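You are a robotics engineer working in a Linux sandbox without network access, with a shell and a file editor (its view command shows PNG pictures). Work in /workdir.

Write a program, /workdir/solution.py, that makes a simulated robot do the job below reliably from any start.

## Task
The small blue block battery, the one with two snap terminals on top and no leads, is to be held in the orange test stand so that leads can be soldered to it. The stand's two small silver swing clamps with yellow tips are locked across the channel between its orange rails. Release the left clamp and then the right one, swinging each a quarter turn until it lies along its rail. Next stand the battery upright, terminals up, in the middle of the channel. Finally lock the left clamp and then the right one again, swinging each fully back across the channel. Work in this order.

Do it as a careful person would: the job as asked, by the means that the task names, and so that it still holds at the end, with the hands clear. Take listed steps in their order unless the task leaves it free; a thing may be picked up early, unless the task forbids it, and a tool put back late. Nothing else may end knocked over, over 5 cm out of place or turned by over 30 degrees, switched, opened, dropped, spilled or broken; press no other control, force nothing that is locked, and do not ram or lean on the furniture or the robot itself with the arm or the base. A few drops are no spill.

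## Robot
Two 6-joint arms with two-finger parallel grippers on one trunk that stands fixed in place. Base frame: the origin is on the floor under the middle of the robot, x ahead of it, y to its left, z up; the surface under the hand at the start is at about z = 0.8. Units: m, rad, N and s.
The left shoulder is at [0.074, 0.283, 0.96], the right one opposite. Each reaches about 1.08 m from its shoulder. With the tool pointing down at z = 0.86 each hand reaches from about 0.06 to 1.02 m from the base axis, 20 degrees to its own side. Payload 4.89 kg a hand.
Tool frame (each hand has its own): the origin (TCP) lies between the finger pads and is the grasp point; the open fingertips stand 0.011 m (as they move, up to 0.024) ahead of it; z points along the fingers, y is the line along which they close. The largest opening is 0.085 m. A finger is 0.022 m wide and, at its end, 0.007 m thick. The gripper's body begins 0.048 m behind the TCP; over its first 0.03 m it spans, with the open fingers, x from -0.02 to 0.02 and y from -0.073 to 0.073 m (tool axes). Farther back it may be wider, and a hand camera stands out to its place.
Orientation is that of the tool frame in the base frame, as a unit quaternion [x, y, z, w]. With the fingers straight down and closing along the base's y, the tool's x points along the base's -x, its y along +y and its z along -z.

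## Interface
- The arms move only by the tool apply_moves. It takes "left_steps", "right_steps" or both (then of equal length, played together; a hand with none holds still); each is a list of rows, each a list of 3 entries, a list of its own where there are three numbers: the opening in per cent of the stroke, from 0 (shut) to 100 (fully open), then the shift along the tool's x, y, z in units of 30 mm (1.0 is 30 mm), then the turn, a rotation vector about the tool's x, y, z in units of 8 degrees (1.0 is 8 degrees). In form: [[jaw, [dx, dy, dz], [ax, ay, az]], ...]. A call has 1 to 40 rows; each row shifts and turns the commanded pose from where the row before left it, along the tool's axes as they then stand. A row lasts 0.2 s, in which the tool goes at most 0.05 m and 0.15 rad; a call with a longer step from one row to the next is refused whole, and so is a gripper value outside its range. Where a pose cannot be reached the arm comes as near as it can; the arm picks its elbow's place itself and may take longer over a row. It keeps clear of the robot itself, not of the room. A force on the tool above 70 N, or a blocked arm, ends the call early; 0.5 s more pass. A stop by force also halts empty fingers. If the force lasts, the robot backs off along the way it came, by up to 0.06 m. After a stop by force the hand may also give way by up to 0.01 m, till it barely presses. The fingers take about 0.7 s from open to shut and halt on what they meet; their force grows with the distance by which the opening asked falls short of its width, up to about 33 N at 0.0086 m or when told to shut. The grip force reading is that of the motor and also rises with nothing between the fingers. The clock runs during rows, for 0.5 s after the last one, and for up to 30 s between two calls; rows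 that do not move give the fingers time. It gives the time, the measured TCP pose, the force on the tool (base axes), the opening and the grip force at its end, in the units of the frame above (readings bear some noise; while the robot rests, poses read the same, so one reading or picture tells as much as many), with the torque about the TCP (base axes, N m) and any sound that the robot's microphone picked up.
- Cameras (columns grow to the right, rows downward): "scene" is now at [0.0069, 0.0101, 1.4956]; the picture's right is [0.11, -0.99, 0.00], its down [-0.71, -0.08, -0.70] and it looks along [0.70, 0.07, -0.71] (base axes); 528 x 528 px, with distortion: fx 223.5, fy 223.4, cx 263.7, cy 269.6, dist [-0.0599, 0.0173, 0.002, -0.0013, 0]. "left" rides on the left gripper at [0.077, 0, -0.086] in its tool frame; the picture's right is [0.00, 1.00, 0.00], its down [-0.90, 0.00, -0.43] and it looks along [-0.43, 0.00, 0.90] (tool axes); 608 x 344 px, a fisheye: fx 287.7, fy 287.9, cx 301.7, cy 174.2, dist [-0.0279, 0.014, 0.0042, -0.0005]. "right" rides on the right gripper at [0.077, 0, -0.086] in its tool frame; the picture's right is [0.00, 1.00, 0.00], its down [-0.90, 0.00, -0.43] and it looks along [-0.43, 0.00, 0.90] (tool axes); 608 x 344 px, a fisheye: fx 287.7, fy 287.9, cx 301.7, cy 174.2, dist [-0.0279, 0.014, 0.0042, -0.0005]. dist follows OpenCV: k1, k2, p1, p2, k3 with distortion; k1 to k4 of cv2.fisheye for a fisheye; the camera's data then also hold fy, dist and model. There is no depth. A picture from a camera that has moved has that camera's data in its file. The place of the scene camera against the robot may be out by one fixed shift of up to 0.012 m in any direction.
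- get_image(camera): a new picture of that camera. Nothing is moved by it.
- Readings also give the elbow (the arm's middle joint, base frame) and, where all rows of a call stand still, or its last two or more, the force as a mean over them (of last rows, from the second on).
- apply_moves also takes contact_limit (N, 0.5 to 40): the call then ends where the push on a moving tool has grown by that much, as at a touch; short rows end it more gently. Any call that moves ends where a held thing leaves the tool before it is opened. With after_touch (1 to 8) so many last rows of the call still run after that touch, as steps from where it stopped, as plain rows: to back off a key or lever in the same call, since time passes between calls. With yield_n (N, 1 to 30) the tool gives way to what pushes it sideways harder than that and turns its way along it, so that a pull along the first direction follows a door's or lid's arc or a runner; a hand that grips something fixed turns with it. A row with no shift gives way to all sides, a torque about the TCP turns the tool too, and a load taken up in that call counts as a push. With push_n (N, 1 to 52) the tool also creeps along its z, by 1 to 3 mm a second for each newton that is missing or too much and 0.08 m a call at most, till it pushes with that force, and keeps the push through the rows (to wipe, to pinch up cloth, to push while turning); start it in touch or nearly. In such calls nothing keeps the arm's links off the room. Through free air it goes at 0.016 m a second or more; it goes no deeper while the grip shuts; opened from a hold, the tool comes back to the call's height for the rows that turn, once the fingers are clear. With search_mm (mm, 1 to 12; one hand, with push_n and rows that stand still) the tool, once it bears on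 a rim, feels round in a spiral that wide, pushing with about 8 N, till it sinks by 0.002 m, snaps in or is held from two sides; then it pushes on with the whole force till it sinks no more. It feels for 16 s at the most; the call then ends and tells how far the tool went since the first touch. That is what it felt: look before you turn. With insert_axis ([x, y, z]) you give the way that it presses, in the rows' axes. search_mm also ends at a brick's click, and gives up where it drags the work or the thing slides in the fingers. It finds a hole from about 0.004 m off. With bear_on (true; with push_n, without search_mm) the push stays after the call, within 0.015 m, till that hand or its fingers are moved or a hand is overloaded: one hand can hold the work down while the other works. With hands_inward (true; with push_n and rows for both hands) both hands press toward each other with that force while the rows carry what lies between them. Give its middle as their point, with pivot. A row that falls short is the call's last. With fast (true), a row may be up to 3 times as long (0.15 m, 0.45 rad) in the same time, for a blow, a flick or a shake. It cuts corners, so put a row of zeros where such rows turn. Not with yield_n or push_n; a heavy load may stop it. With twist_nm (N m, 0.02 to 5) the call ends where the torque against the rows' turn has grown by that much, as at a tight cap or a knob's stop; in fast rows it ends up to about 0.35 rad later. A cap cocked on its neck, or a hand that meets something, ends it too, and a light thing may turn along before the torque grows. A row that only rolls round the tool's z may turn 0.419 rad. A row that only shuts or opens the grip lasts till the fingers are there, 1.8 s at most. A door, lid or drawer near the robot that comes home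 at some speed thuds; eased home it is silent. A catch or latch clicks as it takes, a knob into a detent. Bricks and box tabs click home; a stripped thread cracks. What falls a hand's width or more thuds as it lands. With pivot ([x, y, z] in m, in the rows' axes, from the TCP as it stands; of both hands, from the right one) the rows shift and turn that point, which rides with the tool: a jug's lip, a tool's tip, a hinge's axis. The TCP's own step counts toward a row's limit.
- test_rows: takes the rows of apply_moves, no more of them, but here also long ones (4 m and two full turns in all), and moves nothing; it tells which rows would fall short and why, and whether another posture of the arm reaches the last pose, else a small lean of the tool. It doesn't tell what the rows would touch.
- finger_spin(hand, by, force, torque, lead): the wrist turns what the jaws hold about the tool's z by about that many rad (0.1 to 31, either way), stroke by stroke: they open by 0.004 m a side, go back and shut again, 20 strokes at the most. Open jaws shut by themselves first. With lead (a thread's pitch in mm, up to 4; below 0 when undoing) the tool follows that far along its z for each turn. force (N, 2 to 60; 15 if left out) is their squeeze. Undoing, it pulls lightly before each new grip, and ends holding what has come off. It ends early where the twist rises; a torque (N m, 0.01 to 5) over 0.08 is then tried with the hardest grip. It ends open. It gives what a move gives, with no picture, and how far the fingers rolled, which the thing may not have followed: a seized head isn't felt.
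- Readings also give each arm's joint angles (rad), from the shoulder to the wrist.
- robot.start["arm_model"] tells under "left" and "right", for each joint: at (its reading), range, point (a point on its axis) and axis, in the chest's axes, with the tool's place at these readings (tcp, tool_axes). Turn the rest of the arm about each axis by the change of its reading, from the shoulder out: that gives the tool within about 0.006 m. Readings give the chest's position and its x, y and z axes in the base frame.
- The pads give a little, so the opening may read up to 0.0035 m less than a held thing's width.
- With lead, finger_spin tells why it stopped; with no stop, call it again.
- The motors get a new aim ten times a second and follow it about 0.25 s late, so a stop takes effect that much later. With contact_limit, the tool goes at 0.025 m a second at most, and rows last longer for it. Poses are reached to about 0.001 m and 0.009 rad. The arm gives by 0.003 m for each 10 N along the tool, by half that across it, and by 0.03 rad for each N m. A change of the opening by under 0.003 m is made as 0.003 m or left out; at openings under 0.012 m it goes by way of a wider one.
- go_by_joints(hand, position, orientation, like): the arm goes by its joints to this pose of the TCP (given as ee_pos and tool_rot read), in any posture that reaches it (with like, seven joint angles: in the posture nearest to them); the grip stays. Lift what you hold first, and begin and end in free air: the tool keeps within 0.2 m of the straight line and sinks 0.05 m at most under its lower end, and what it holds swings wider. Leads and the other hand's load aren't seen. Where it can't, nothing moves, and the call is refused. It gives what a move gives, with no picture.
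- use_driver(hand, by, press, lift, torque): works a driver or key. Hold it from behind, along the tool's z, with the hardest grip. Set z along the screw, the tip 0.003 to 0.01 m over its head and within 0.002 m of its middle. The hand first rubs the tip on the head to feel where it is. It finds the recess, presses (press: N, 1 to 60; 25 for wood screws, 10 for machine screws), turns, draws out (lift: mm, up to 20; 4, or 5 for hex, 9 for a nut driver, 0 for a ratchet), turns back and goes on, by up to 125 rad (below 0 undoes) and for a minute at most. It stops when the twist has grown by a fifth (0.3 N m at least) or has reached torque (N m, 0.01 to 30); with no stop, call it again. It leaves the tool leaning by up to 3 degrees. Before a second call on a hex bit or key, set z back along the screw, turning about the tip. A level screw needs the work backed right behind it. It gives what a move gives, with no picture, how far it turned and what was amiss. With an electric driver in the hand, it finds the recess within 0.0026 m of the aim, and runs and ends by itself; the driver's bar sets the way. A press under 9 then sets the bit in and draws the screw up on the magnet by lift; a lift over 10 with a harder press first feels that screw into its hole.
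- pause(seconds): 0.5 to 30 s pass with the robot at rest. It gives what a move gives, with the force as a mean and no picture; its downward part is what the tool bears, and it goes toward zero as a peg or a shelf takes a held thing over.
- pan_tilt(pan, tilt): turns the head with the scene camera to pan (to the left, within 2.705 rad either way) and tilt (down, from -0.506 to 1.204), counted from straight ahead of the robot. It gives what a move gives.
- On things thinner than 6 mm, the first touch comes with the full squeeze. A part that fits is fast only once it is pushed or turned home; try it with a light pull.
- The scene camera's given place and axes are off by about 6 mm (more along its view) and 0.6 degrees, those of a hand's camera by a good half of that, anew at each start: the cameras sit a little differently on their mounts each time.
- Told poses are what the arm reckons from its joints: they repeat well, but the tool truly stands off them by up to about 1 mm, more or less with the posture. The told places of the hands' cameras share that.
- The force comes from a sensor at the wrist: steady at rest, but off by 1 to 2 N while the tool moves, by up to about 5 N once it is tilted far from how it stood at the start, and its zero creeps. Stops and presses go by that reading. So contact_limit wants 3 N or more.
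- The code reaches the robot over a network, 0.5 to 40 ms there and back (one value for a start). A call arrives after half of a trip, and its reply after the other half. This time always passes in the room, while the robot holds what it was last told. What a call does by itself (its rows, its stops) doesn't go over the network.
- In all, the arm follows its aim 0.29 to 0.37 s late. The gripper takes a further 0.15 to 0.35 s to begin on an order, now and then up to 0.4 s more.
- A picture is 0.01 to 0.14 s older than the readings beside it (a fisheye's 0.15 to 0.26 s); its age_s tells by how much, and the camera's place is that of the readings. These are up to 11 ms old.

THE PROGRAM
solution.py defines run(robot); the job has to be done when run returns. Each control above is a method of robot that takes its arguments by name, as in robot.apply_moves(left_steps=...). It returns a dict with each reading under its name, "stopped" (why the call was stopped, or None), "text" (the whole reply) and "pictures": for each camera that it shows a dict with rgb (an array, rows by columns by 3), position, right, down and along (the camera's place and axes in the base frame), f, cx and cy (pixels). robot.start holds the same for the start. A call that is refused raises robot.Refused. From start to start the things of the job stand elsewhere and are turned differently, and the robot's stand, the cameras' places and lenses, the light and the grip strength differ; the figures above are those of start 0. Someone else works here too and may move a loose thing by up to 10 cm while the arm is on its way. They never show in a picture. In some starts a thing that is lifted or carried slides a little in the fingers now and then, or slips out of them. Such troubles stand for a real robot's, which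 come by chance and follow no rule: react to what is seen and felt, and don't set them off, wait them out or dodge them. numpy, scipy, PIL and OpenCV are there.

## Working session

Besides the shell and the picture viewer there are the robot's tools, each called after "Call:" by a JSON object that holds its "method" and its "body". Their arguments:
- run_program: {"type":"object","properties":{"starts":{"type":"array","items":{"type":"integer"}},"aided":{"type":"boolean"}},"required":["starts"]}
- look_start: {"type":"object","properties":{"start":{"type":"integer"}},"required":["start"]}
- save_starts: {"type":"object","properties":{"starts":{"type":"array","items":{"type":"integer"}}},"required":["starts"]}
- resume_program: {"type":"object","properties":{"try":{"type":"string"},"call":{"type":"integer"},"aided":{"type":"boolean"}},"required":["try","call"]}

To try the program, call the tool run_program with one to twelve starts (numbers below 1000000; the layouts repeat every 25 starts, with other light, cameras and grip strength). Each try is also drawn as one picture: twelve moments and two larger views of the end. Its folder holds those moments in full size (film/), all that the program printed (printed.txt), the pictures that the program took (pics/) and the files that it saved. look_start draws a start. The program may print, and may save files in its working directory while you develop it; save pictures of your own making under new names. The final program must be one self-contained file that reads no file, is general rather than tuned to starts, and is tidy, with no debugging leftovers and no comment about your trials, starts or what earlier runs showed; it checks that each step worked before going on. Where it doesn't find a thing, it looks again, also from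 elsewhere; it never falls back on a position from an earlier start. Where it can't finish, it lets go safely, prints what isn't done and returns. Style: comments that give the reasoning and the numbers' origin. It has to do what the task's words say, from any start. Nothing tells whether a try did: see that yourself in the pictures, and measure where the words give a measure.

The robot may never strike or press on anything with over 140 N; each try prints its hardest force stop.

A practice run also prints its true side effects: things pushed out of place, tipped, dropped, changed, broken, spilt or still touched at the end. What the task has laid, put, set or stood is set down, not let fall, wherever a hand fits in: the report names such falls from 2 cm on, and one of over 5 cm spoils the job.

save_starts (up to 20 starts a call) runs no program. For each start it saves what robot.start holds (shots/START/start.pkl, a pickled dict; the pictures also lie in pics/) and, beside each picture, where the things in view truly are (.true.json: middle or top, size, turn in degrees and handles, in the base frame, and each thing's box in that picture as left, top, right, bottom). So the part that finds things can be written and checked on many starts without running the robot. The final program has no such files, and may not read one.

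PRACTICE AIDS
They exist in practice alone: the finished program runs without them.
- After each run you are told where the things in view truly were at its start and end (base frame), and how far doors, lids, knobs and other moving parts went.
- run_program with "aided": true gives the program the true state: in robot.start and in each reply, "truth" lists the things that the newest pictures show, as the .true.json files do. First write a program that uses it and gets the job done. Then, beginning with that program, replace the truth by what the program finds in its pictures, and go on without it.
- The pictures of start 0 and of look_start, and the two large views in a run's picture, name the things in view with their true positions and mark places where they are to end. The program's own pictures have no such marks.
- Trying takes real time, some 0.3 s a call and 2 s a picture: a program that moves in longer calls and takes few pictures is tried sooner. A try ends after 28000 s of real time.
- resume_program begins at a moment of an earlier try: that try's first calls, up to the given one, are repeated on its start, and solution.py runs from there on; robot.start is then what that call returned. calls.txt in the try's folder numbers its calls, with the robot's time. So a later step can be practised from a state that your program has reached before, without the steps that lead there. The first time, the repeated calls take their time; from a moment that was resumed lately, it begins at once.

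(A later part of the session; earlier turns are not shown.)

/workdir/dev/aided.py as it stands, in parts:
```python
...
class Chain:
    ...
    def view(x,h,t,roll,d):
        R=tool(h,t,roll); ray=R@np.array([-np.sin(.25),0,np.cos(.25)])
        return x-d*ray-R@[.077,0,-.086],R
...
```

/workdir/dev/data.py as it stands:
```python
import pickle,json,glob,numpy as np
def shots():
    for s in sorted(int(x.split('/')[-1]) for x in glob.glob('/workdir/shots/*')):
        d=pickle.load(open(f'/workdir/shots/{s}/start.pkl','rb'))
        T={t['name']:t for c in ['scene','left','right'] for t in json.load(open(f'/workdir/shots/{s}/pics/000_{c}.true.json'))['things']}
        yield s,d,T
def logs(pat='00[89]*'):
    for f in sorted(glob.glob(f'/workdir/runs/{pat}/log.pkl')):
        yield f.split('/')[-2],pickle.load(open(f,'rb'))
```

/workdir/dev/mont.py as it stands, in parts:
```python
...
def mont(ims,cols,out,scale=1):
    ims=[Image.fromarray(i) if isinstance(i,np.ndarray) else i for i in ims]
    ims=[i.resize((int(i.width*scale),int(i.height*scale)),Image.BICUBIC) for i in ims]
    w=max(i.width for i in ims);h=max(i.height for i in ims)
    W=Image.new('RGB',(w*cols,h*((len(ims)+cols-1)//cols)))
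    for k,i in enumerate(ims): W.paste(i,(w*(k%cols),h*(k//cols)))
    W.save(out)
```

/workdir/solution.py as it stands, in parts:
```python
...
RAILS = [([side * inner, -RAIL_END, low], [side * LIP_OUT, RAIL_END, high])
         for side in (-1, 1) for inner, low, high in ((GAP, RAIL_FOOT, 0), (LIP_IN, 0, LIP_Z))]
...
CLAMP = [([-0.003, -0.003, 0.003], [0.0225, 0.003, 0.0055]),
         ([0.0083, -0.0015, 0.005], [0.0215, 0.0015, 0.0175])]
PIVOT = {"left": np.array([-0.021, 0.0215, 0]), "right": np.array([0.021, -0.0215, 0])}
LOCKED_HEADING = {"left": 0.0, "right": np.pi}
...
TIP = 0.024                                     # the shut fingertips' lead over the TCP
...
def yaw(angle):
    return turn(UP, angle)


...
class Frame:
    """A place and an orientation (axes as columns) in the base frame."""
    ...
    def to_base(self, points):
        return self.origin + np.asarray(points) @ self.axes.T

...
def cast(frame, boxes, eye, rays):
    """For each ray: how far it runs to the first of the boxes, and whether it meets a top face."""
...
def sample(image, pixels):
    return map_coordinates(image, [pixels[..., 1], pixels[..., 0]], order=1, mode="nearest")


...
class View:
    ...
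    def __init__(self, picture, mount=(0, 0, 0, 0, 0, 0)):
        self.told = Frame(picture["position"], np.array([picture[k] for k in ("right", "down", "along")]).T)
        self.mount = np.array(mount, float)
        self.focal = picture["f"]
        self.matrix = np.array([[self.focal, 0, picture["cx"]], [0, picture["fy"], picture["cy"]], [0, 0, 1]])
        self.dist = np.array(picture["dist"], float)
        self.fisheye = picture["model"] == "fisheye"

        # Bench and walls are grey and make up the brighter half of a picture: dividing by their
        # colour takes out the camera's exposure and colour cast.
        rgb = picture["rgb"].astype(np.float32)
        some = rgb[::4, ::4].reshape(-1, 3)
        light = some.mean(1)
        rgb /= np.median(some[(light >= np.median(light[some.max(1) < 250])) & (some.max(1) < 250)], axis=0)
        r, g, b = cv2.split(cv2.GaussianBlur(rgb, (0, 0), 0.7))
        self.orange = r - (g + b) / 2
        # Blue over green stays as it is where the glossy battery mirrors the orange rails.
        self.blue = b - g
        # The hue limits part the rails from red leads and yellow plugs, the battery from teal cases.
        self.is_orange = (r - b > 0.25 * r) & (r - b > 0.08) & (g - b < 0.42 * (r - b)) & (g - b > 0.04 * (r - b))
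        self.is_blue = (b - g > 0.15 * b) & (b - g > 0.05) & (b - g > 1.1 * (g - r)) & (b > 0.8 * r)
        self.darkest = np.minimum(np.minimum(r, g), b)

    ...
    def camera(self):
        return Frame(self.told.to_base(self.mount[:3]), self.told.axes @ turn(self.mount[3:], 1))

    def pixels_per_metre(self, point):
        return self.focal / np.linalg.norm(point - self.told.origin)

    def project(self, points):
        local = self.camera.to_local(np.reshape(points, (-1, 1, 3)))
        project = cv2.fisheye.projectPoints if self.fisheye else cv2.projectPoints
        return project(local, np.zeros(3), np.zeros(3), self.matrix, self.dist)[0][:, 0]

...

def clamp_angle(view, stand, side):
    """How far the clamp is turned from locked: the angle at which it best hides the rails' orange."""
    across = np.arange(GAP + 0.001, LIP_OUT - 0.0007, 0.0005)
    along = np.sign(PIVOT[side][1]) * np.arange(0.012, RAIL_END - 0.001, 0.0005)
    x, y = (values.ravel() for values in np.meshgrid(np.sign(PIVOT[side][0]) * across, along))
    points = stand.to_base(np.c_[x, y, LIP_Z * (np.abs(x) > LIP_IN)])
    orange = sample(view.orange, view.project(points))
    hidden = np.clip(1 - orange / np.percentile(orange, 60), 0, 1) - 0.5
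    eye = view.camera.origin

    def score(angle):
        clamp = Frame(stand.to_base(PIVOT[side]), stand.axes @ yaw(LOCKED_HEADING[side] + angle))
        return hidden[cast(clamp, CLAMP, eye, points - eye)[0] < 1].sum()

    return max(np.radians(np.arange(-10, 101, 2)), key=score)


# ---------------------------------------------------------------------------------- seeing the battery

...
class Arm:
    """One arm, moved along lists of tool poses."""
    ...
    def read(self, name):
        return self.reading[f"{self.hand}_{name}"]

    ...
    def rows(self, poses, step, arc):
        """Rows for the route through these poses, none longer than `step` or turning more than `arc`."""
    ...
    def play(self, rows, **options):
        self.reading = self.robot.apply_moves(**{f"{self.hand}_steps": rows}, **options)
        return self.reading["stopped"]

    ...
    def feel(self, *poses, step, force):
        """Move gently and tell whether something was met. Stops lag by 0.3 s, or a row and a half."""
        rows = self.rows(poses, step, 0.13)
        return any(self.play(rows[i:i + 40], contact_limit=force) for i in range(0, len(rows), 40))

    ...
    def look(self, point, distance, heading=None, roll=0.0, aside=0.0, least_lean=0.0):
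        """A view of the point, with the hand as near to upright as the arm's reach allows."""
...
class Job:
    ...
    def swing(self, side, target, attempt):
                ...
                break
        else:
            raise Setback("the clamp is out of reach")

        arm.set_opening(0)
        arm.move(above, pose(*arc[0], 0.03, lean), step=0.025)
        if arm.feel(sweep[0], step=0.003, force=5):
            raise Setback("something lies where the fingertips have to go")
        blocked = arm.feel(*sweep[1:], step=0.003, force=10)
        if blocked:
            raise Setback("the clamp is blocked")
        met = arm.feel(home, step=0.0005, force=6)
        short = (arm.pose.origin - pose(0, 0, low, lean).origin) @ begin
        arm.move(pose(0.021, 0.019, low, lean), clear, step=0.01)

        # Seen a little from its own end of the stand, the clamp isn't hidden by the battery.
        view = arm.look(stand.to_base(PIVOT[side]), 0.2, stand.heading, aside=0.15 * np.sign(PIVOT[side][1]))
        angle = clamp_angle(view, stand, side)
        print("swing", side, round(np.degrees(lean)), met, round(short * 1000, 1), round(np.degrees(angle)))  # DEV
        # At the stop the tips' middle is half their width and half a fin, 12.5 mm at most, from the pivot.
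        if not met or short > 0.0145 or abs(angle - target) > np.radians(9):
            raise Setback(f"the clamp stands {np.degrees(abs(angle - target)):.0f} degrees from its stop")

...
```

View /tmp/m.png

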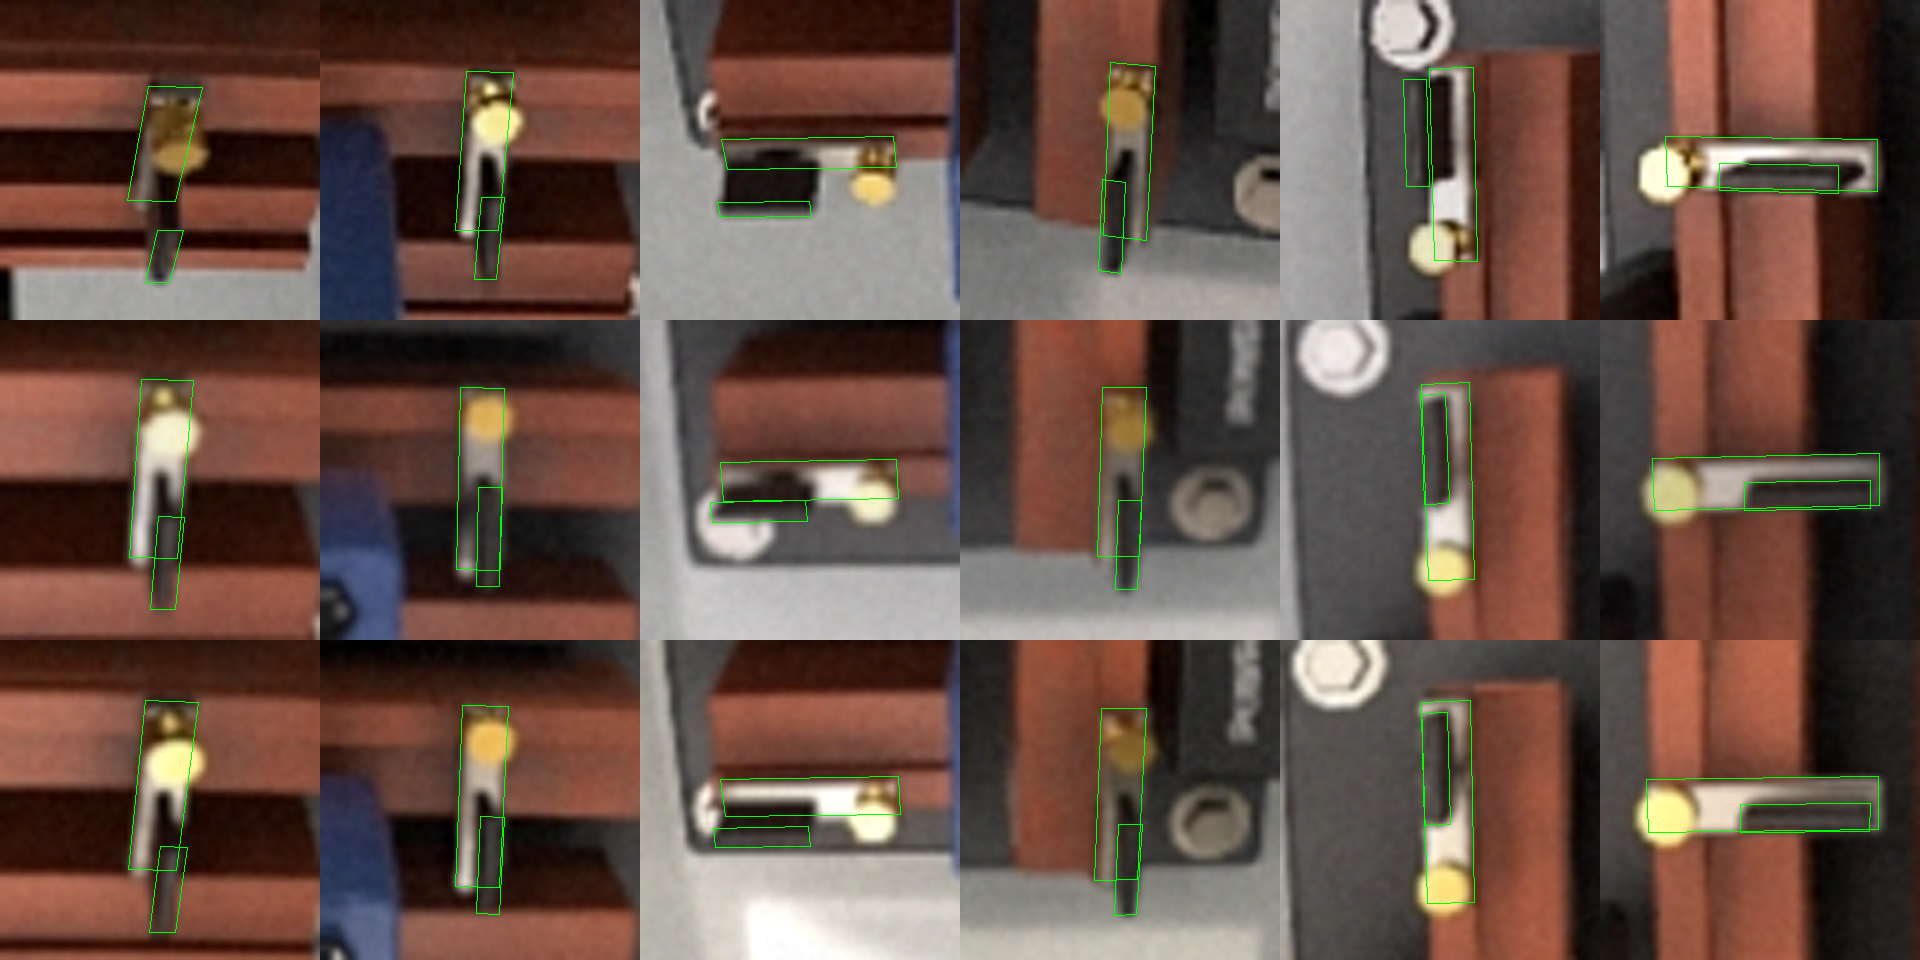

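```bash
cd /workdir; python - <<'E'
s=open('solution.py').read()
a=s.index('def clamp_angle'); b=s.index('# ---------------------------------------------------------------------------------- seeing the battery')
s=s[:a]+'''def clamp_angle(view, stand, side):
    """How far the clamp is turned from locked: the angle at which it best hides the rails behind it."""
    pivot, eye = stand.to_base(PIVOT[side]), view.camera.origin
    span = np.arange(-0.035, 0.035, 0.0005) * view.pixels_per_metre(pivot)
    pixels = view.project(pivot) + np.stack(np.meshgrid(span, span), -1).reshape(-1, 2)
    rays = view.rays(pixels)
    on_rails = np.isfinite(cast(stand, RAILS, eye, rays)[0]) & (sample(view.blue, pixels) < 0.03)
    redness = sample(view.redness, pixels[on_rails])
    hidden = np.clip(1 - redness / np.median(redness), 0, 1) - 0.5

    def score(angle):
        clamp = Frame(pivot, stand.axes @ yaw(LOCKED_HEADING[side] + angle))
        return hidden[np.isfinite(cast(clamp, CLAMP, eye, rays[on_rails])[0])].sum()

    return max(np.radians(np.arange(-10, 101, 2)), key=score)


'''+s[b:]
s=s.replace('''        # Blue over green stays''','''        # Red over green as a share is much the same in shade, and small on silver, black and yellow.
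        self.redness = (r - g) / (r + 0.1)
        # Blue over green stays''')
open('solution.py','w').write(s)
E
cd dev; python t15.py | grep "/"
```

```text
     4/0 0/0 92/90 0/0 92/90 96/90 86/90 100/90 2/0 100/90 0/0 0/0 
     6/0 0/0 92/90 -2/0 90/90 94/90 88/90 96/90 0/0 98/90 -2/0 0/0 
     4/0 2/0 92/90 0/0 92/90 92/90 90/90 98/90 0/0 98/90 0/0 0/0 
     6/0 0/0 92/90 0/0 92/90 76/76 88/90 84/76 0/0 84/76 0/0 0/0 
     2/0 0/0 94/90 2/0 92/90 92/90 92/90 94/90 0/0 96/90 0/0 0/0 
     4/0 0/0 92/90 0/0 92/90 92/90 90/90 98/90 0/0 98/90 0/0 0/0 
     6/0 0/0 92/90 -2/0 94/90 92/90 
```

```bash
cd /workdir; python - <<'E'
s=open('solution.py').read()
s=s.replace("np.arange(-10, 101, 2)","np.arange(0, 91, 2)")
s=s.replace('''        # Seen a little from its own end of the stand, the clamp isn't hidden by the battery.
        view = arm.look(stand.to_base(PIVOT[side]), 0.2, stand.heading, aside=0.15 * np.sign(PIVOT[side][1]))
''','''        # The angle shows best, to about 4 degrees, when the camera looks along the clamp.
        view = arm.look(stand.to_base(PIVOT[side]), 0.2, stand.heading, roll=target)
''').replace("abs(angle - target) > np.radians(9)","abs(angle - target) > np.radians(7)")
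open('solution.py','w').write(s)
E
```

```text
(no output)
```

Call:
{"method": "run_program", "body": {"starts": [25]}}

```text
start 25: the program ran to its end; ended at 61 s after 43 calls; force stops 0; side effects: none; picture: runs/011_start25/film.png
truly, at the start (base frame, m): left stand clamp middle [0.769, 0.211, 0.848], turned to 90.0 degrees (shut 0.0, open 90.0); right stand clamp middle [0.791, 0.168, 0.848], turned to 90.0 degrees (shut 0.0, open 90.0); block battery middle [0.344, 0.102, 0.824], turned 62.0 degrees; test stand channel top [0.78, 0.19, 0.84], turned -90.0 degrees; servo horn middle [0.601, 0.376, 0.84], turned to -31.0 degrees (shut -60.0, open 60.0); servo middle [0.595, 0.37, 0.819], turned -90.0 degrees; servo lead middle [0.603, 0.296, 0.801]; servo plug middle [0.59, 0.233, 0.801], turned 180.0 degrees; first motor bell middle [0.643, -0.091, 0.815], turned to -0.0 degrees (shut 0.0, open 360.0); motor lead middle [0.658, -0.08, 0.814]; first brushless motor middle [0.663, -0.09, 0.817], turned -85.0 degrees; motor lead middle [0.654, -0.071, 0.812]; throttle knob middle [0.617, 0.173, 0.829], turned to 0.0 degrees (shut 0.0, open 240.0); motor lead middle [0.649, -0.068, 0.809]; second motor bell middle [0.648, -0.156, 0.815], turned to -0.5 degrees (shut 0.0, open 360.0); second brushless motor middle [0.667, -0.15, 0.816], turned -71.0 degrees
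truly, at the end (base frame, m): left stand clamp middle [0.769, 0.211, 0.848], turned to 90.0 degrees (shut 0.0, open 90.0); right stand clamp middle [0.791, 0.168, 0.848], turned to 90.0 degrees (shut 0.0, open 90.0); block battery middle [0.344, 0.102, 0.824], turned 62.0 degrees; test stand channel top [0.78, 0.19, 0.84], turned -90.0 degrees; servo horn middle [0.601, 0.376, 0.84], turned to -31.0 degrees (shut -60.0, open 60.0); servo middle [0.595, 0.37, 0.819], turned -90.0 degrees; servo lead middle [0.603, 0.296, 0.801]
truly, parts that move: left stand clamp turns from 0 (shut) to 90 (open) degrees: 90 at the start, 89.7 to 90 on the way, 90 at the end; right stand clamp turns from 0 (shut) to 90 (open) degrees: 90 at the start, 90 to 90 on the way, 90 at the end; servo horn turns from -60 (shut) to 60 (open) degrees: -31 at the start, -31 to -31 on the way, -31 at the end; first motor bell turns from 0 (shut) to 360 (open) degrees: -0 at the start, -0 to -0 on the way, -0 at the end; throttle knob turns from 0 (shut) to 240 (open) degrees: 0 at the start, 0 to 0 on the way, 0 at the end; second motor bell turns from 0 (shut) to 360 (open) degrees: -0.5 at the start, -0.5 to -0.5 on the way, -0.5 at the end; tester power key slides from 0 (shut) to 2 (open) mm: -0 at the start, -0 to -0 on the way, -0 at the end; voltage knob turns from 0 (shut) to 240 (open) degrees: 0 at the start, 0 to 0 on the way, 0 at the end
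stand left [0.7806 0.1886 0.8388] -0.0
Done: find the stand.
Setback (release the left clamp): the clamp is blocked.
Setback (release the left clamp): the clamp is blocked.
Setback (release the left clamp): the clamp is blocked.
Setback (release the left clamp): the clamp is blocked.
Not done: release the left clamp; release the right clamp; stand the battery in the channel; lock the left clamp; lock the right clamp; see that the battery still stands.
```

```bash
cd /workdir; cat runs/011_start25/calls.txt | cut -c1-250 | sed -n 14,30p; echo; cut -c1-200 runs/009_start3/calls.txt | sed -n 16,26p; cat runs/004_start0/printed.txt | head -40; cat runs/005_start0/printed.txt | head -40
```

```text
14 15.7 s test_rows
15 20.3 s apply_moves
16 21.3 s pause
17 21.4 s get_image
18 21.8 s test_rows
19 23.5 s apply_moves
20 24.9 s apply_moves
21 27.1 s apply_moves
22 29.4 s apply_moves
23 31.0 s apply_moves
24 31.1 s test_rows
25 31.9 s apply_moves
26 33.1 s apply_moves
27 35.5 s apply_moves
28 37.6 s apply_moves
29 39.4 s apply_moves
30 39.5 s test_rows

16 25.9 s apply_moves
17 30.0 s apply_moves
18 34.3 s apply_moves
19 36.5 s apply_moves
20 37.5 s apply_moves
21 38.5 s pause
22 38.5 s get_image
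23 39.6 s apply_moves
24 40.5 s apply_moves
25 42.5 s apply_moves
26 46.6 s apply_moves
[{'name': 'left stand clamp', 'centre': [0.769, 0.211, 0.848], 'handles': [[0.775, 0.211, 0.853]], 'moves': 'turns', 'axis': [0.0, 0.0, -1.0], 'pivot': [0.759, 0.211, 0.844], 'now': 90.0, 'shut_open': [0.0, 90.0]}, {'name': 'right stand clamp', 'centre': [0.791, 0.168, 0.848], 'handles': [[0.785, 0.168, 0.853]], 'moves': 'turns', 'axis': [0.0, 0.0, -1.0], 'pivot': [0.801, 0.168, 0.844], 'now': 90.0, 'shut_open': [0.0, 90.0]}, {'name': 'block battery', 'centre': [0.344, 0.102, 0.824], 'size': [0.026, 0.018, 0.048], 'yaw': 62.0, 'tilt': 0, 'foot_top_z': [0.8, 0.848]}, {'name': 'test stand channel', 'top': [0.78, 0.19, 0.84], 'size': [0.092, 0.036], 'yaw': -90.0}, {'name': 'first motor bell', 'centre': [0.643, -0.091, 0.815], 'moves': 'turns', 'axis': [-0.99, -0.09, -0.09], 'pivot': [0.663, -0.09, 0.817], 'now': -0.0, 'shut_open': [0.0, 360.0]}, {'name': 'first brushless motor', 'centre': [0.663, -0.09, 0.817], 'size': [0.09, 0.033, 0.011], 'yaw': -85.0, 'tilt': 95, 'foot_top_z': [0.8, 0.834]}, {'name': 'motor lead', 'centre': [0.658, -0.08, 0.814], 'corners': [[0.663, -0.111, 0.82], [0.659, -0.048, 0.803], [0.656, -0.045, 0.803], [0.66, -0.111, 0.82]], 'top_z': 0.821}, {'name': 'motor lead', 'centre': [0.654, -0.071, 0.812], 'corners': [[0.663, -0.111, 0.817], [0.651, -0.024, 0.802], [0.651, -0.024, 0.802], [0.661, -0.112, 0.816]], 'top_z': 0.817}, {'name': 'motor lead', 'centre': [0.649, -0.068, 0.809], 'corners': [[0.664, -0.112, 0.812], [0.64, -0.019, 0.803], [0.637, -0.022, 0.802], [0.662, -0.111, 0.814]], 'top_z': 0.814}, {'name': 'second motor bell', 'centre': [0.648, -0.156, 0.815], 'moves': 'turns', 'axis': [-0.95, -0.32, -0.06], 'pivot': [0.666, -0.15, 0.816], 'now': -0.5, 'shut_open':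 [0.0, 360.0]}, {'name': 'second brushless motor', 'centre': [0.667, -0.15, 0.816], 'size': [0.054, 0.029, 0.011], 'yaw': -71.0, 'tilt': 94, 'foot_top_z': [0.801, 0.831]}, {'name': 'servo horn', 'centre': [0.601, 0.376, 0.84], 'moves': 'turns', 'axis': [0.0, 0.0, 1.0], 'pivot': [0.595, 0.38, 0.838], 'now': -31.0, 'shut_open': [-60.0, 60.0]}, {'name': 'third motor bell', 'centre': [0.641, -0.214, 0.815], 'moves': 'turns', 'axis': [-0.99, -0.09, -0.07], 'pivot': [0.66, -0.212, 0.816], 'now': -0.0, 'shut_open': [0.0, 360.0]}, {'name': 'third brushless motor', 'centre': [0.66, -0.212, 0.816], 'size': [0.05, 0.029, 0.011], 'yaw': -85.0, 'tilt': 94, 'foot_top_z': [0.801, 0.831]}, {'name': 'motor lead', 'centre': [0.645, -0.226, 0.808], 'corners': [[0.658, -0.198, 0.802], [0.658, -0.193, 0.803], [0.612, -0.25, 0.809], [0.616, -0.25, 0.811]], 'top_z': 0.819}, {'name': 'motor lead', 'centre': [0.643, -0.22, 0.804], 'corners': [[0.657, -0.221, 0.803], [0.656, -0.193, 0.808], [0.61, -0.236, 0.803], [0.614, -0.237, 0.803]], 'top_z': 0.808}]
clock: 2.4
left_ee_pos: [0.7793, 0.19, 1.0401]
left_tool_rot: [0.0, 1.0, 0.001, -0.001]
left_ft_force: [0.3, -0.1, 0.2]
left_wrist_torque: [0.0, 0.05, -0.01]
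left_gripper_width: 0.0852
left_finger_force: 0.1
left_joint angles: [0.131, 0.635, 0.0, 0.984, 1.618, 1.573, 0.131]
left_elbow: [0.3091, 0.3799, 1.3021]
right_ee_pos: [0.5543, -0.0832, 1.0978]
right_tool_rot: [0.003, 1.0, 0.001, 0.001]
right_ft_force: [1.2, -0.5, 1.0]
right_wrist_torque: [0.05, 0.17, 0.01]
right_gripper_width: 0.0852
right_finger_force: 0.1
right_joint angles: [0.372, 0.218, 0.0, 1.442, 1.663, 1.571, 0.377]
right_elbow: [0.1431, -0.3799, 1.375]
left joints allow a turn about the tool's z of: [3.142, -2.793]
chest position: [-0.0003, 0.0, 0.9601]
chest axes: [[1.0, -0.0001, 0.0002], [0.0001, 1.0, 0.0], [-0.0002, 0.0, 1.0]]
head pan, tilt: [0.108, 0.794]
dict_keys(['stopped', 'text', 'clock', 'left_ee_pos', 'left_tool_rot', 'left_ft_force', 'left_wrist_torque', 'left_gripper_width', 'left_finger_force', 'left_joint angles', 'left_elbow', 'right_ee_pos', 'right_tool_rot', 'right_ft_force', 'right_wrist_torque', 'right_gripper_width', 'right_finger_force', 'right_joint angles', 'right_elbow', "left joints allow a turn about the tool's z of", 'chest position', 'chest axes', 'head pan, tilt', 'truth', 'pictures']) dict_keys([])
[0, 0, 0.1] [8.000e-04 1.000e-04 1.001e-01] [0.131, 0.682, 0.0, 1.168, 1.848, 1.571, 0.131]
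[0, 0, 0.06] [0.     0.0002 0.0593] [0.131, 0.712, 0.0, 1.223, 1.937, 1.571, 0.131]
[0.04, 0, 0.07] [3.92e-02 1.00e-04 7.06e-02] [0.124, 0.798, 0.0, 1.042, 1.838, 1.571, 0.124]
[0.04, 0, 0.07] [ 0.0405 -0.0004  0.0691] [0.11, 1.283, 0.0, 0.054, 0.916, 1.525, 0.101]
[-0.04, 0, 0.06] [-0.0404  0.0003  0.0603] [0.164, 0.527, 0.0, 1.775, 2.796, 1.648, 0.143]
[0, 0, 0.1] [0.0002 0.0003 0.1002] [0.129, 0.679, 0.0, 1.173, 1.852, 1.567, 0.134]
[0, 0, 0.07] [0.     0.     0.0703] [0.131, 0.703, 0.0, 1.211, 1.915, 1.571, 1.7]
[0, -0.04, 0.06] [ 0.0005 -0.0397  0.059 ] [0.328, 0.883, 0.0, 0.949, 1.662, 2.046, 1.939]
[0, 0, 0.1] [0.000e+00 1.000e-04 1.008e-01] [0.129, 0.679, 0.0, 1.173, 1.852, 1.567, 0.129]
[0, 0, 0.07] [-2.00e-04 -1.00e-04  7.01e-02] [0.131, 0.705, 0.0, 1.208, 1.908, 1.569, -0.654]
```

View /workdir/runs/011_start25/film.png

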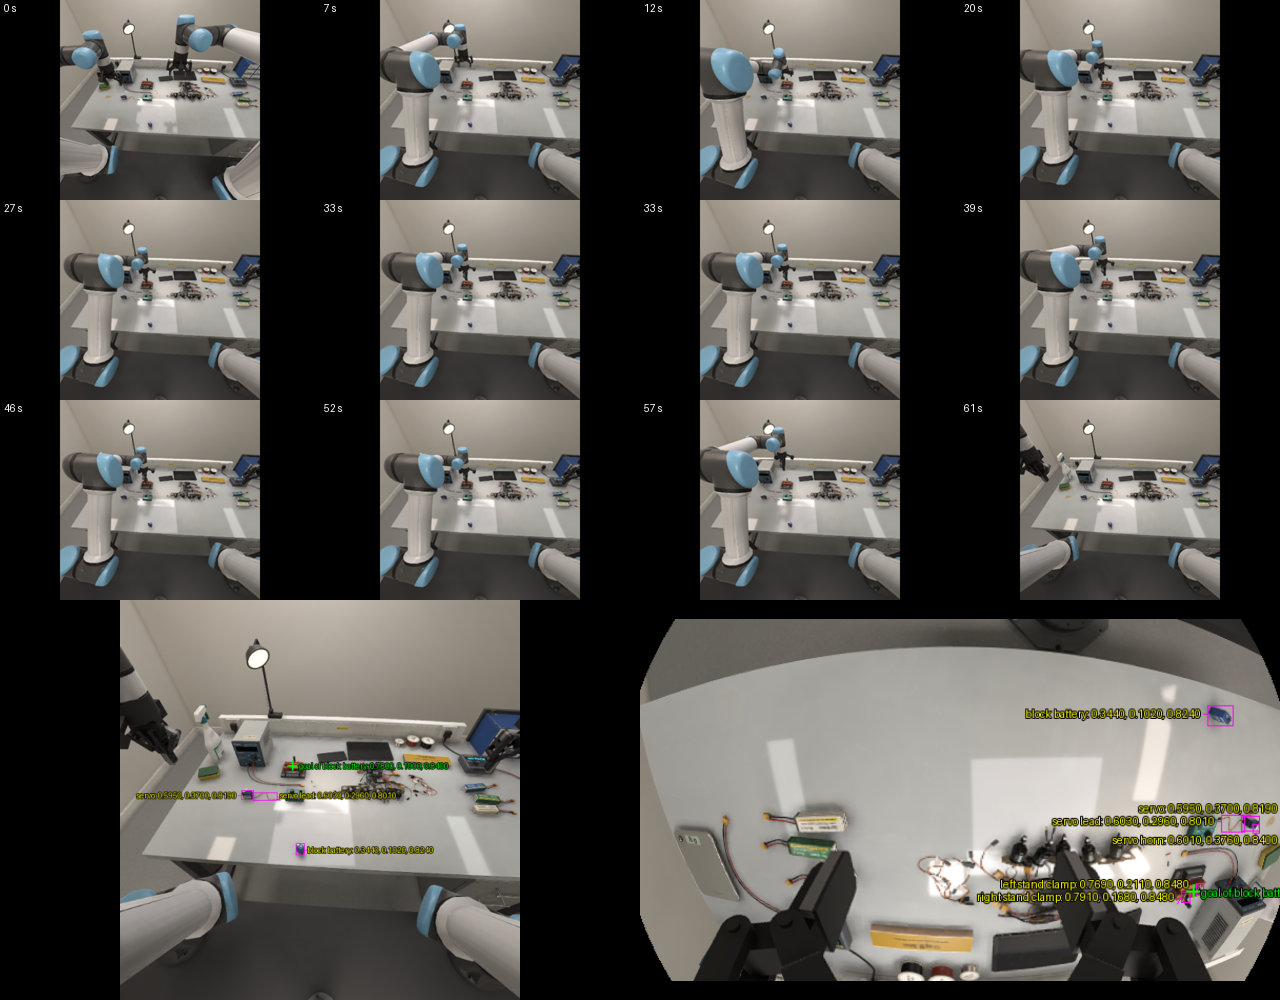

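```bash
cd /workdir; cp solution.py dev/main.py; cat > dev/mk.sh <<'E'
#!/bin/bash
# experiment = main program + an override file
cat /workdir/dev/main.py $1 > /workdir/solution.py
E
chmod +x dev/mk.sh; cat > dev/x1.py <<'E'

def run(robot):
    arm=Arm(robot,'left'); arm.opening=0
    piv=np.array([.78,.19,.84])+PIVOT['left']; R=arm.pose.axes
    def pose(a,b,z=.0075): return Frame(piv+[a,b,z]-TIP*R[:,2],R)
    pts=[(.019,b) for b in (-.017,-.015,-.014,-.013,-.012,-.011,-.010,-.009,-.008,-.007)]+[(0.024*np.cos(t),0.024*np.sin(t)) for t in np.radians([-12,-6,0,10,20,35])]+[(.020,.019),(.017,.019),(.015,.019),(.013,.019),(.012,.019),(.011,.019),(.010,.019),(.009,.019)]
    print(np.round((arm.pose.to_base([0,0,TIP])-piv)*1000,1),arm.read('ft_force'))
    for a,b in pts:
        arm.play(arm.rows([pose(a,b)],.003,.1)+[[0,[0,0,0],[0,0,0]]]*2)
        print(np.round((arm.pose.to_base([0,0,TIP])-piv)*1000,1),arm.read('ft_force'),[l for l in arm.reading['text'].split('\n') if 'sound' in l])
E
dev/mk.sh dev/x1.py
```

```text
(no output)
```

Call:
{"method": "resume_program", "body": {"try": "011_start25", "call": 21}}

```text
start 25: the program ran to its end; ended at 59 s after 24 calls; force stops 0; side effects: stand clamp left is still touched; picture: runs/012_start25/film.png
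truly, at the start (base frame, m): left stand clamp middle [0.769, 0.211, 0.848], turned to 90.0 degrees (shut 0.0, open 90.0); right stand clamp middle [0.791, 0.168, 0.848], turned to 90.0 degrees (shut 0.0, open 90.0); block battery middle [0.344, 0.102, 0.824], turned 62.0 degrees; test stand channel top [0.78, 0.19, 0.84], turned -90.0 degrees; servo horn middle [0.601, 0.376, 0.84], turned to -31.0 degrees (shut -60.0, open 60.0); servo middle [0.595, 0.37, 0.819], turned -90.0 degrees; servo lead middle [0.603, 0.296, 0.801]; servo plug middle [0.59, 0.233, 0.801], turned 180.0 degrees; first motor bell middle [0.643, -0.091, 0.815], turned to -0.0 degrees (shut 0.0, open 360.0); motor lead middle [0.658, -0.08, 0.814]; first brushless motor middle [0.663, -0.09, 0.817], turned -85.0 degrees; motor lead middle [0.654, -0.071, 0.812]; throttle knob middle [0.617, 0.173, 0.829], turned to 0.0 degrees (shut 0.0, open 240.0); motor lead middle [0.649, -0.068, 0.809]; second motor bell middle [0.648, -0.156, 0.815], turned to -0.5 degrees (shut 0.0, open 360.0); second brushless motor middle [0.667, -0.15, 0.816], turned -71.0 degrees
truly, at the end (base frame, m): left stand clamp middle [0.759, 0.222, 0.848], turned to -0.0 degrees (shut 0.0, open 90.0); right stand clamp middle [0.791, 0.168, 0.848], turned to 90.0 degrees (shut 0.0, open 90.0); block battery middle [0.344, 0.102, 0.824], turned 62.0 degrees; test stand channel top [0.78, 0.19, 0.84], turned -90.0 degrees; supply lead middle [0.707, 0.293, 0.805]; supply lead middle [0.701, 0.306, 0.805]; supply lead socket middle [0.682, 0.138, 0.804], turned 0.0 degrees; voltage knob middle [0.793, 0.388, 0.864], turned to 0.0 degrees (shut 0.0, open 240.0); throttle knob middle [0.617, 0.173, 0.829], turned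 to 0.0 degrees (shut 0.0, open 240.0); servo tester middle [0.61, 0.16, 0.815], turned -90.0 degrees; servo lead middle [0.603, 0.296, 0.801]; servo plug middle [0.59, 0.233, 0.801], turned 180.0 degrees; tester power key middle [0.597, 0.136, 0.823], slid to -0.0 (shut 0.0, open 0.002); supply power key middle [0.798, 0.447, 0.876], slid to -0.0 (shut 0.0, open 0.002); supply output key middle [0.798, 0.447, 0.845], slid to -0.0 (shut 0.0, open 0.002); bench power supply middle [0.892, 0.41, 0.876], turned -90.0 degrees
truly, parts that move: left stand clamp turns from 0 (shut) to 90 (open) degrees: 90 at the start, -0 to 90 on the way, -0 at the end; right stand clamp turns from 0 (shut) to 90 (open) degrees: 90 at the start, 90 to 90 on the way, 90 at the end; servo horn turns from -60 (shut) to 60 (open) degrees: -31 at the start, -31 to -31 on the way, -31 at the end; first motor bell turns from 0 (shut) to 360 (open) degrees: -0 at the start, -0 to -0 on the way, -0 at the end; throttle knob turns from 0 (shut) to 240 (open) degrees: 0 at the start, 0 to 0 on the way, 0 at the end; second motor bell turns from 0 (shut) to 360 (open) degrees: -0.5 at the start, -0.5 to -0.5 on the way, -0.5 at the end; tester power key slides from 0 (shut) to 2 (open) mm: -0 at the start, -0 to -0 on the way, -0 at the end; voltage knob turns from 0 (shut) to 240 (open) degrees: 0 at the start, 0 to 0 on the way, 0 at the end
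[ 20.  -23.    6.2] [-0.1, -0.2, 0.7]
[ 18.7 -17.    6.8] [0.1, -0.3, 0.5] []
[ 19.3 -14.8   7.9] [0.0, -0.4, 0.2] []
[ 19.3 -13.8   7.9] [-0.3, -0.4, 0.3] []
[ 18.4 -12.9   6.9] [0.1, -0.9, 0.2] []
[ 19.2 -13.    8. ] [0.3, -3.8, 0.2] []
[ 19.3 -13.    8.2] [1.3, -8.2, 2.0] []
[ 19.2 -12.7   8.1] [1.4, -12.9, 2.8] []
[18.8 -3.8  6.5] [0.9, -2.4, 1.6] []
[18.1 -7.3  6.8] [-0.2, -0.3, 0.3] []
[18.9 -7.4  7.8] [-0.1, -0.4, 0.6] []
[23.9 -5.2  7.5] [0.2, -0.1, 0.2] []
[23.8 -2.3  7.6] [-0.2, -0.4, 0.3] []
[24.5 -0.2  7.6] [-0.4, -0.7, 0.2] []
[23.4  5.   7.7] [-0.1, -0.2, 0.0] []
[22.6  7.7  6.5] [0.4, -0.2, 0.4] []
[20.4 13.5  8.2] [0.0, -0.4, 0.5] []
[19.5 19.1  7.9] [0.4, -0.6, 0.3] []
[16.8 19.1  7. ] [0.3, -0.6, 0.5] []
[15.  18.9  8.3] [0.2, -0.6, 0.5] []
[13.1 18.9  7.2] [1.3, 0.3, 0.4] []
[13.1 18.9  7.2] [4.3, -0.3, -0.1] []
[13.1 18.9  7.4] [10.9, -2.9, -0.8] []
[12.9 19.3  8.1] [19.9, -2.8, -2.4] []
[12.9 19.1  8.3] [33.1, -3.8, -3.9] []
```

```bash
cd /workdir; python - <<'E'
s=open('dev/main.py').read()
s=s.replace('''        blocked = arm.feel(*sweep[1:], step=0.003, force=10)
        if blocked:
''','''        # A clamp takes about 15 N to leave its rest and next to nothing after that.
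        if arm.feel(*sweep[1:], step=0.003, force=40):
''')
open('dev/main.py','w').write(s)
E
dev/mk.sh
```

```text
(no output)
```

Call:
{"method": "run_program", "body": {"starts": [50]}}

```text
start 50: the program ran to its end; ended at 173 s after 120 calls; force stops 0; side effects: none; picture: runs/013_start50/film.png
truly, at the start (base frame, m): left stand clamp middle [0.769, 0.211, 0.848], turned to 90.0 degrees (shut 0.0, open 90.0); right stand clamp middle [0.791, 0.168, 0.848], turned to 90.0 degrees (shut 0.0, open 90.0); block battery middle [0.344, 0.102, 0.824], turned 62.0 degrees; test stand channel top [0.78, 0.19, 0.84], turned -90.0 degrees; supply power key middle [0.798, 0.447, 0.876], slid to -0.0 (shut 0.0, open 0.002); servo horn middle [0.601, 0.376, 0.84], turned to -31.0 degrees (shut -60.0, open 60.0); voltage knob middle [0.793, 0.388, 0.864], turned to 0.0 degrees (shut 0.0, open 240.0); supply output key middle [0.798, 0.447, 0.845], slid to -0.0 (shut 0.0, open 0.002); servo middle [0.595, 0.37, 0.819], turned -90.0 degrees; first propeller nut middle [0.616, -0.094, 0.813], turned -85.0 degrees; second propeller nut middle [0.62, -0.166, 0.813], turned -71.0 degrees; first propeller washer middle [0.621, -0.094, 0.813], turned -85.0 degrees; second propeller washer middle [0.624, -0.164, 0.813], turned -72.0 degrees; first motor bell middle [0.643, -0.091, 0.815], turned to -0.0 degrees (shut 0.0, open 360.0); second motor bell middle [0.648, -0.156, 0.815], turned to -0.5 degrees (shut 0.0, open 360.0); third propeller nut middle [0.613, -0.216, 0.813], turned -85.0 degrees
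truly, at the end (base frame, m): left stand clamp middle [0.769, 0.211, 0.848], turned to 90.0 degrees (shut 0.0, open 90.0); right stand clamp middle [0.791, 0.168, 0.848], turned to 90.0 degrees (shut 0.0, open 90.0); block battery middle [0.783, 0.189, 0.864], turned 0.0 degrees; test stand channel top [0.78, 0.19, 0.84], turned -90.0 degrees; servo horn middle [0.601, 0.376, 0.84], turned to -31.0 degrees (shut -60.0, open 60.0); servo middle [0.595, 0.37, 0.819], turned -90.0 degrees; fifth propeller nut middle [0.611, -0.294, 0.814], turned -102.0 degrees; fifth propeller washer middle [0.616, -0.295, 0.814], turned -102.0 degrees; servo lead middle [0.603, 0.296, 0.801]
truly, parts that move: left stand clamp turns from 0 (shut) to 90 (open) degrees: 90 at the start, -0 to 90 on the way, 90 at the end; right stand clamp turns from 0 (shut) to 90 (open) degrees: 90 at the start, -0 to 90 on the way, 90 at the end; supply power key slides from 0 (shut) to 2 (open) mm: -0 at the start, -0 to -0 on the way, -0 at the end; servo horn turns from -60 (shut) to 60 (open) degrees: -31 at the start, -31 to -31 on the way, -31 at the end; voltage knob turns from 0 (shut) to 240 (open) degrees: 0 at the start, 0 to 0 on the way, 0 at the end; supply output key slides from 0 (shut) to 2 (open) mm: -0 at the start, -0 to -0 on the way, -0 at the end; first motor bell turns from 0 (shut) to 360 (open) degrees: -0 at the start, -0 to -0 on the way, -0 at the end; second motor bell turns from 0 (shut) to 360 (open) degrees: -0.5 at the start, -0.5 to -0.5 on the way, -0.5 at the end
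stand left [0.7799 0.1892 0.8412] -0.3
Done: find the stand.
swing left 0 True 12.9 90
Done: release the left clamp.
swing right 0 True 12.5 90
Done: release the right clamp.
ends [np.True_, np.False_] [0.22 0.92]
battery [0.3442 0.101  0.8241] 61.5 [ 0. -0.  1.]
plan 0 1 1 [0.78  0.189 0.865]
unmoved [-0.5  0.3]
unmoved [-0.5  0.2]
width 0.0175
touch True [ 0.3  0.3 -0.3]
centre [ 1.4 -0. ] 7.0 1.16
touch True [-0.5 -0.6  2.5]
centre [ 1.5 -0.6] 1.4 1.12
ends [np.False_, np.True_] [0.61 0.3 ]
battery [0.7829 0.1877 0.8653] -0.4 [ 0. -0.  1.]
Done: stand the battery in the channel.
swing left 0 True 12.7 0
Done: lock the left clamp.
swing right 0 True 11.6 0
Done: lock the right clamp.
ends [np.False_, np.True_] [0.63 0.21]
battery [0.783  0.1875 0.8649] -179.9 [ 0. -0.  1.]
Done: see that the battery still stands.
The battery stands in the stand, both clamps locked.
```

```bash
cd /workdir; ls runs/013_start50/pics | tr '\n' ' '; cat runs/013_start50/pics/075_left.json 2>/dev/null | head -50; cat > dev/rp.py <<'E'
import json,glob,numpy as np
from PIL import Image
def pics(run):
    out={}
    for f in sorted(glob.glob(f'/workdir/runs/{run}*/pics/*.png')):
        try: d=json.load(open(f[:-4]+'.json'))
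        except FileNotFoundError: continue
        d['rgb']=np.array(Image.open(f).convert('RGB')); out[f.split('/')[-1][:-4]]=d
    return out
if __name__=='__main__':
    import sys,cv2; from mont import mont
    P=pics(sys.argv[1]); ks=list(P)[int(sys.argv[2]):int(sys.argv[3])]
    ims=[cv2.putText(P[k]['rgb'].copy(),k,(5,20),0,.7,(255,255,0),2) for k in ks]
    mont(ims,3,'/tmp/m.png',float(sys.argv[4]) if len(sys.argv)>4 else 1)
E
cd dev; python rp.py 013 9 21
```

```text
000_left.json 000_left.png 000_right.json 000_right.png 000_scene.json 000_scene.png 006_left.json 006_left.png 010_left.json 010_left.png 015_left.json 015_left.png 020_left.json 020_left.png 034_left.json 034_left.png 047_left.json 047_left.png 052_left.json 052_left.png 056_left.json 056_left.png 061_left.json 061_left.png 067_left.json 067_left.png 071_left.json 071_left.png 080_left.json 080_left.png 085_left.json 085_left.png 092_left.json 092_left.png 096_left.json 096_left.png 100_left.json 100_left.png 115_left.json 115_left.png 128_left.json 128_left.png 133_left.json 133_left.png 137_left.json 137_left.png 141_left.json 141_left.png 
```

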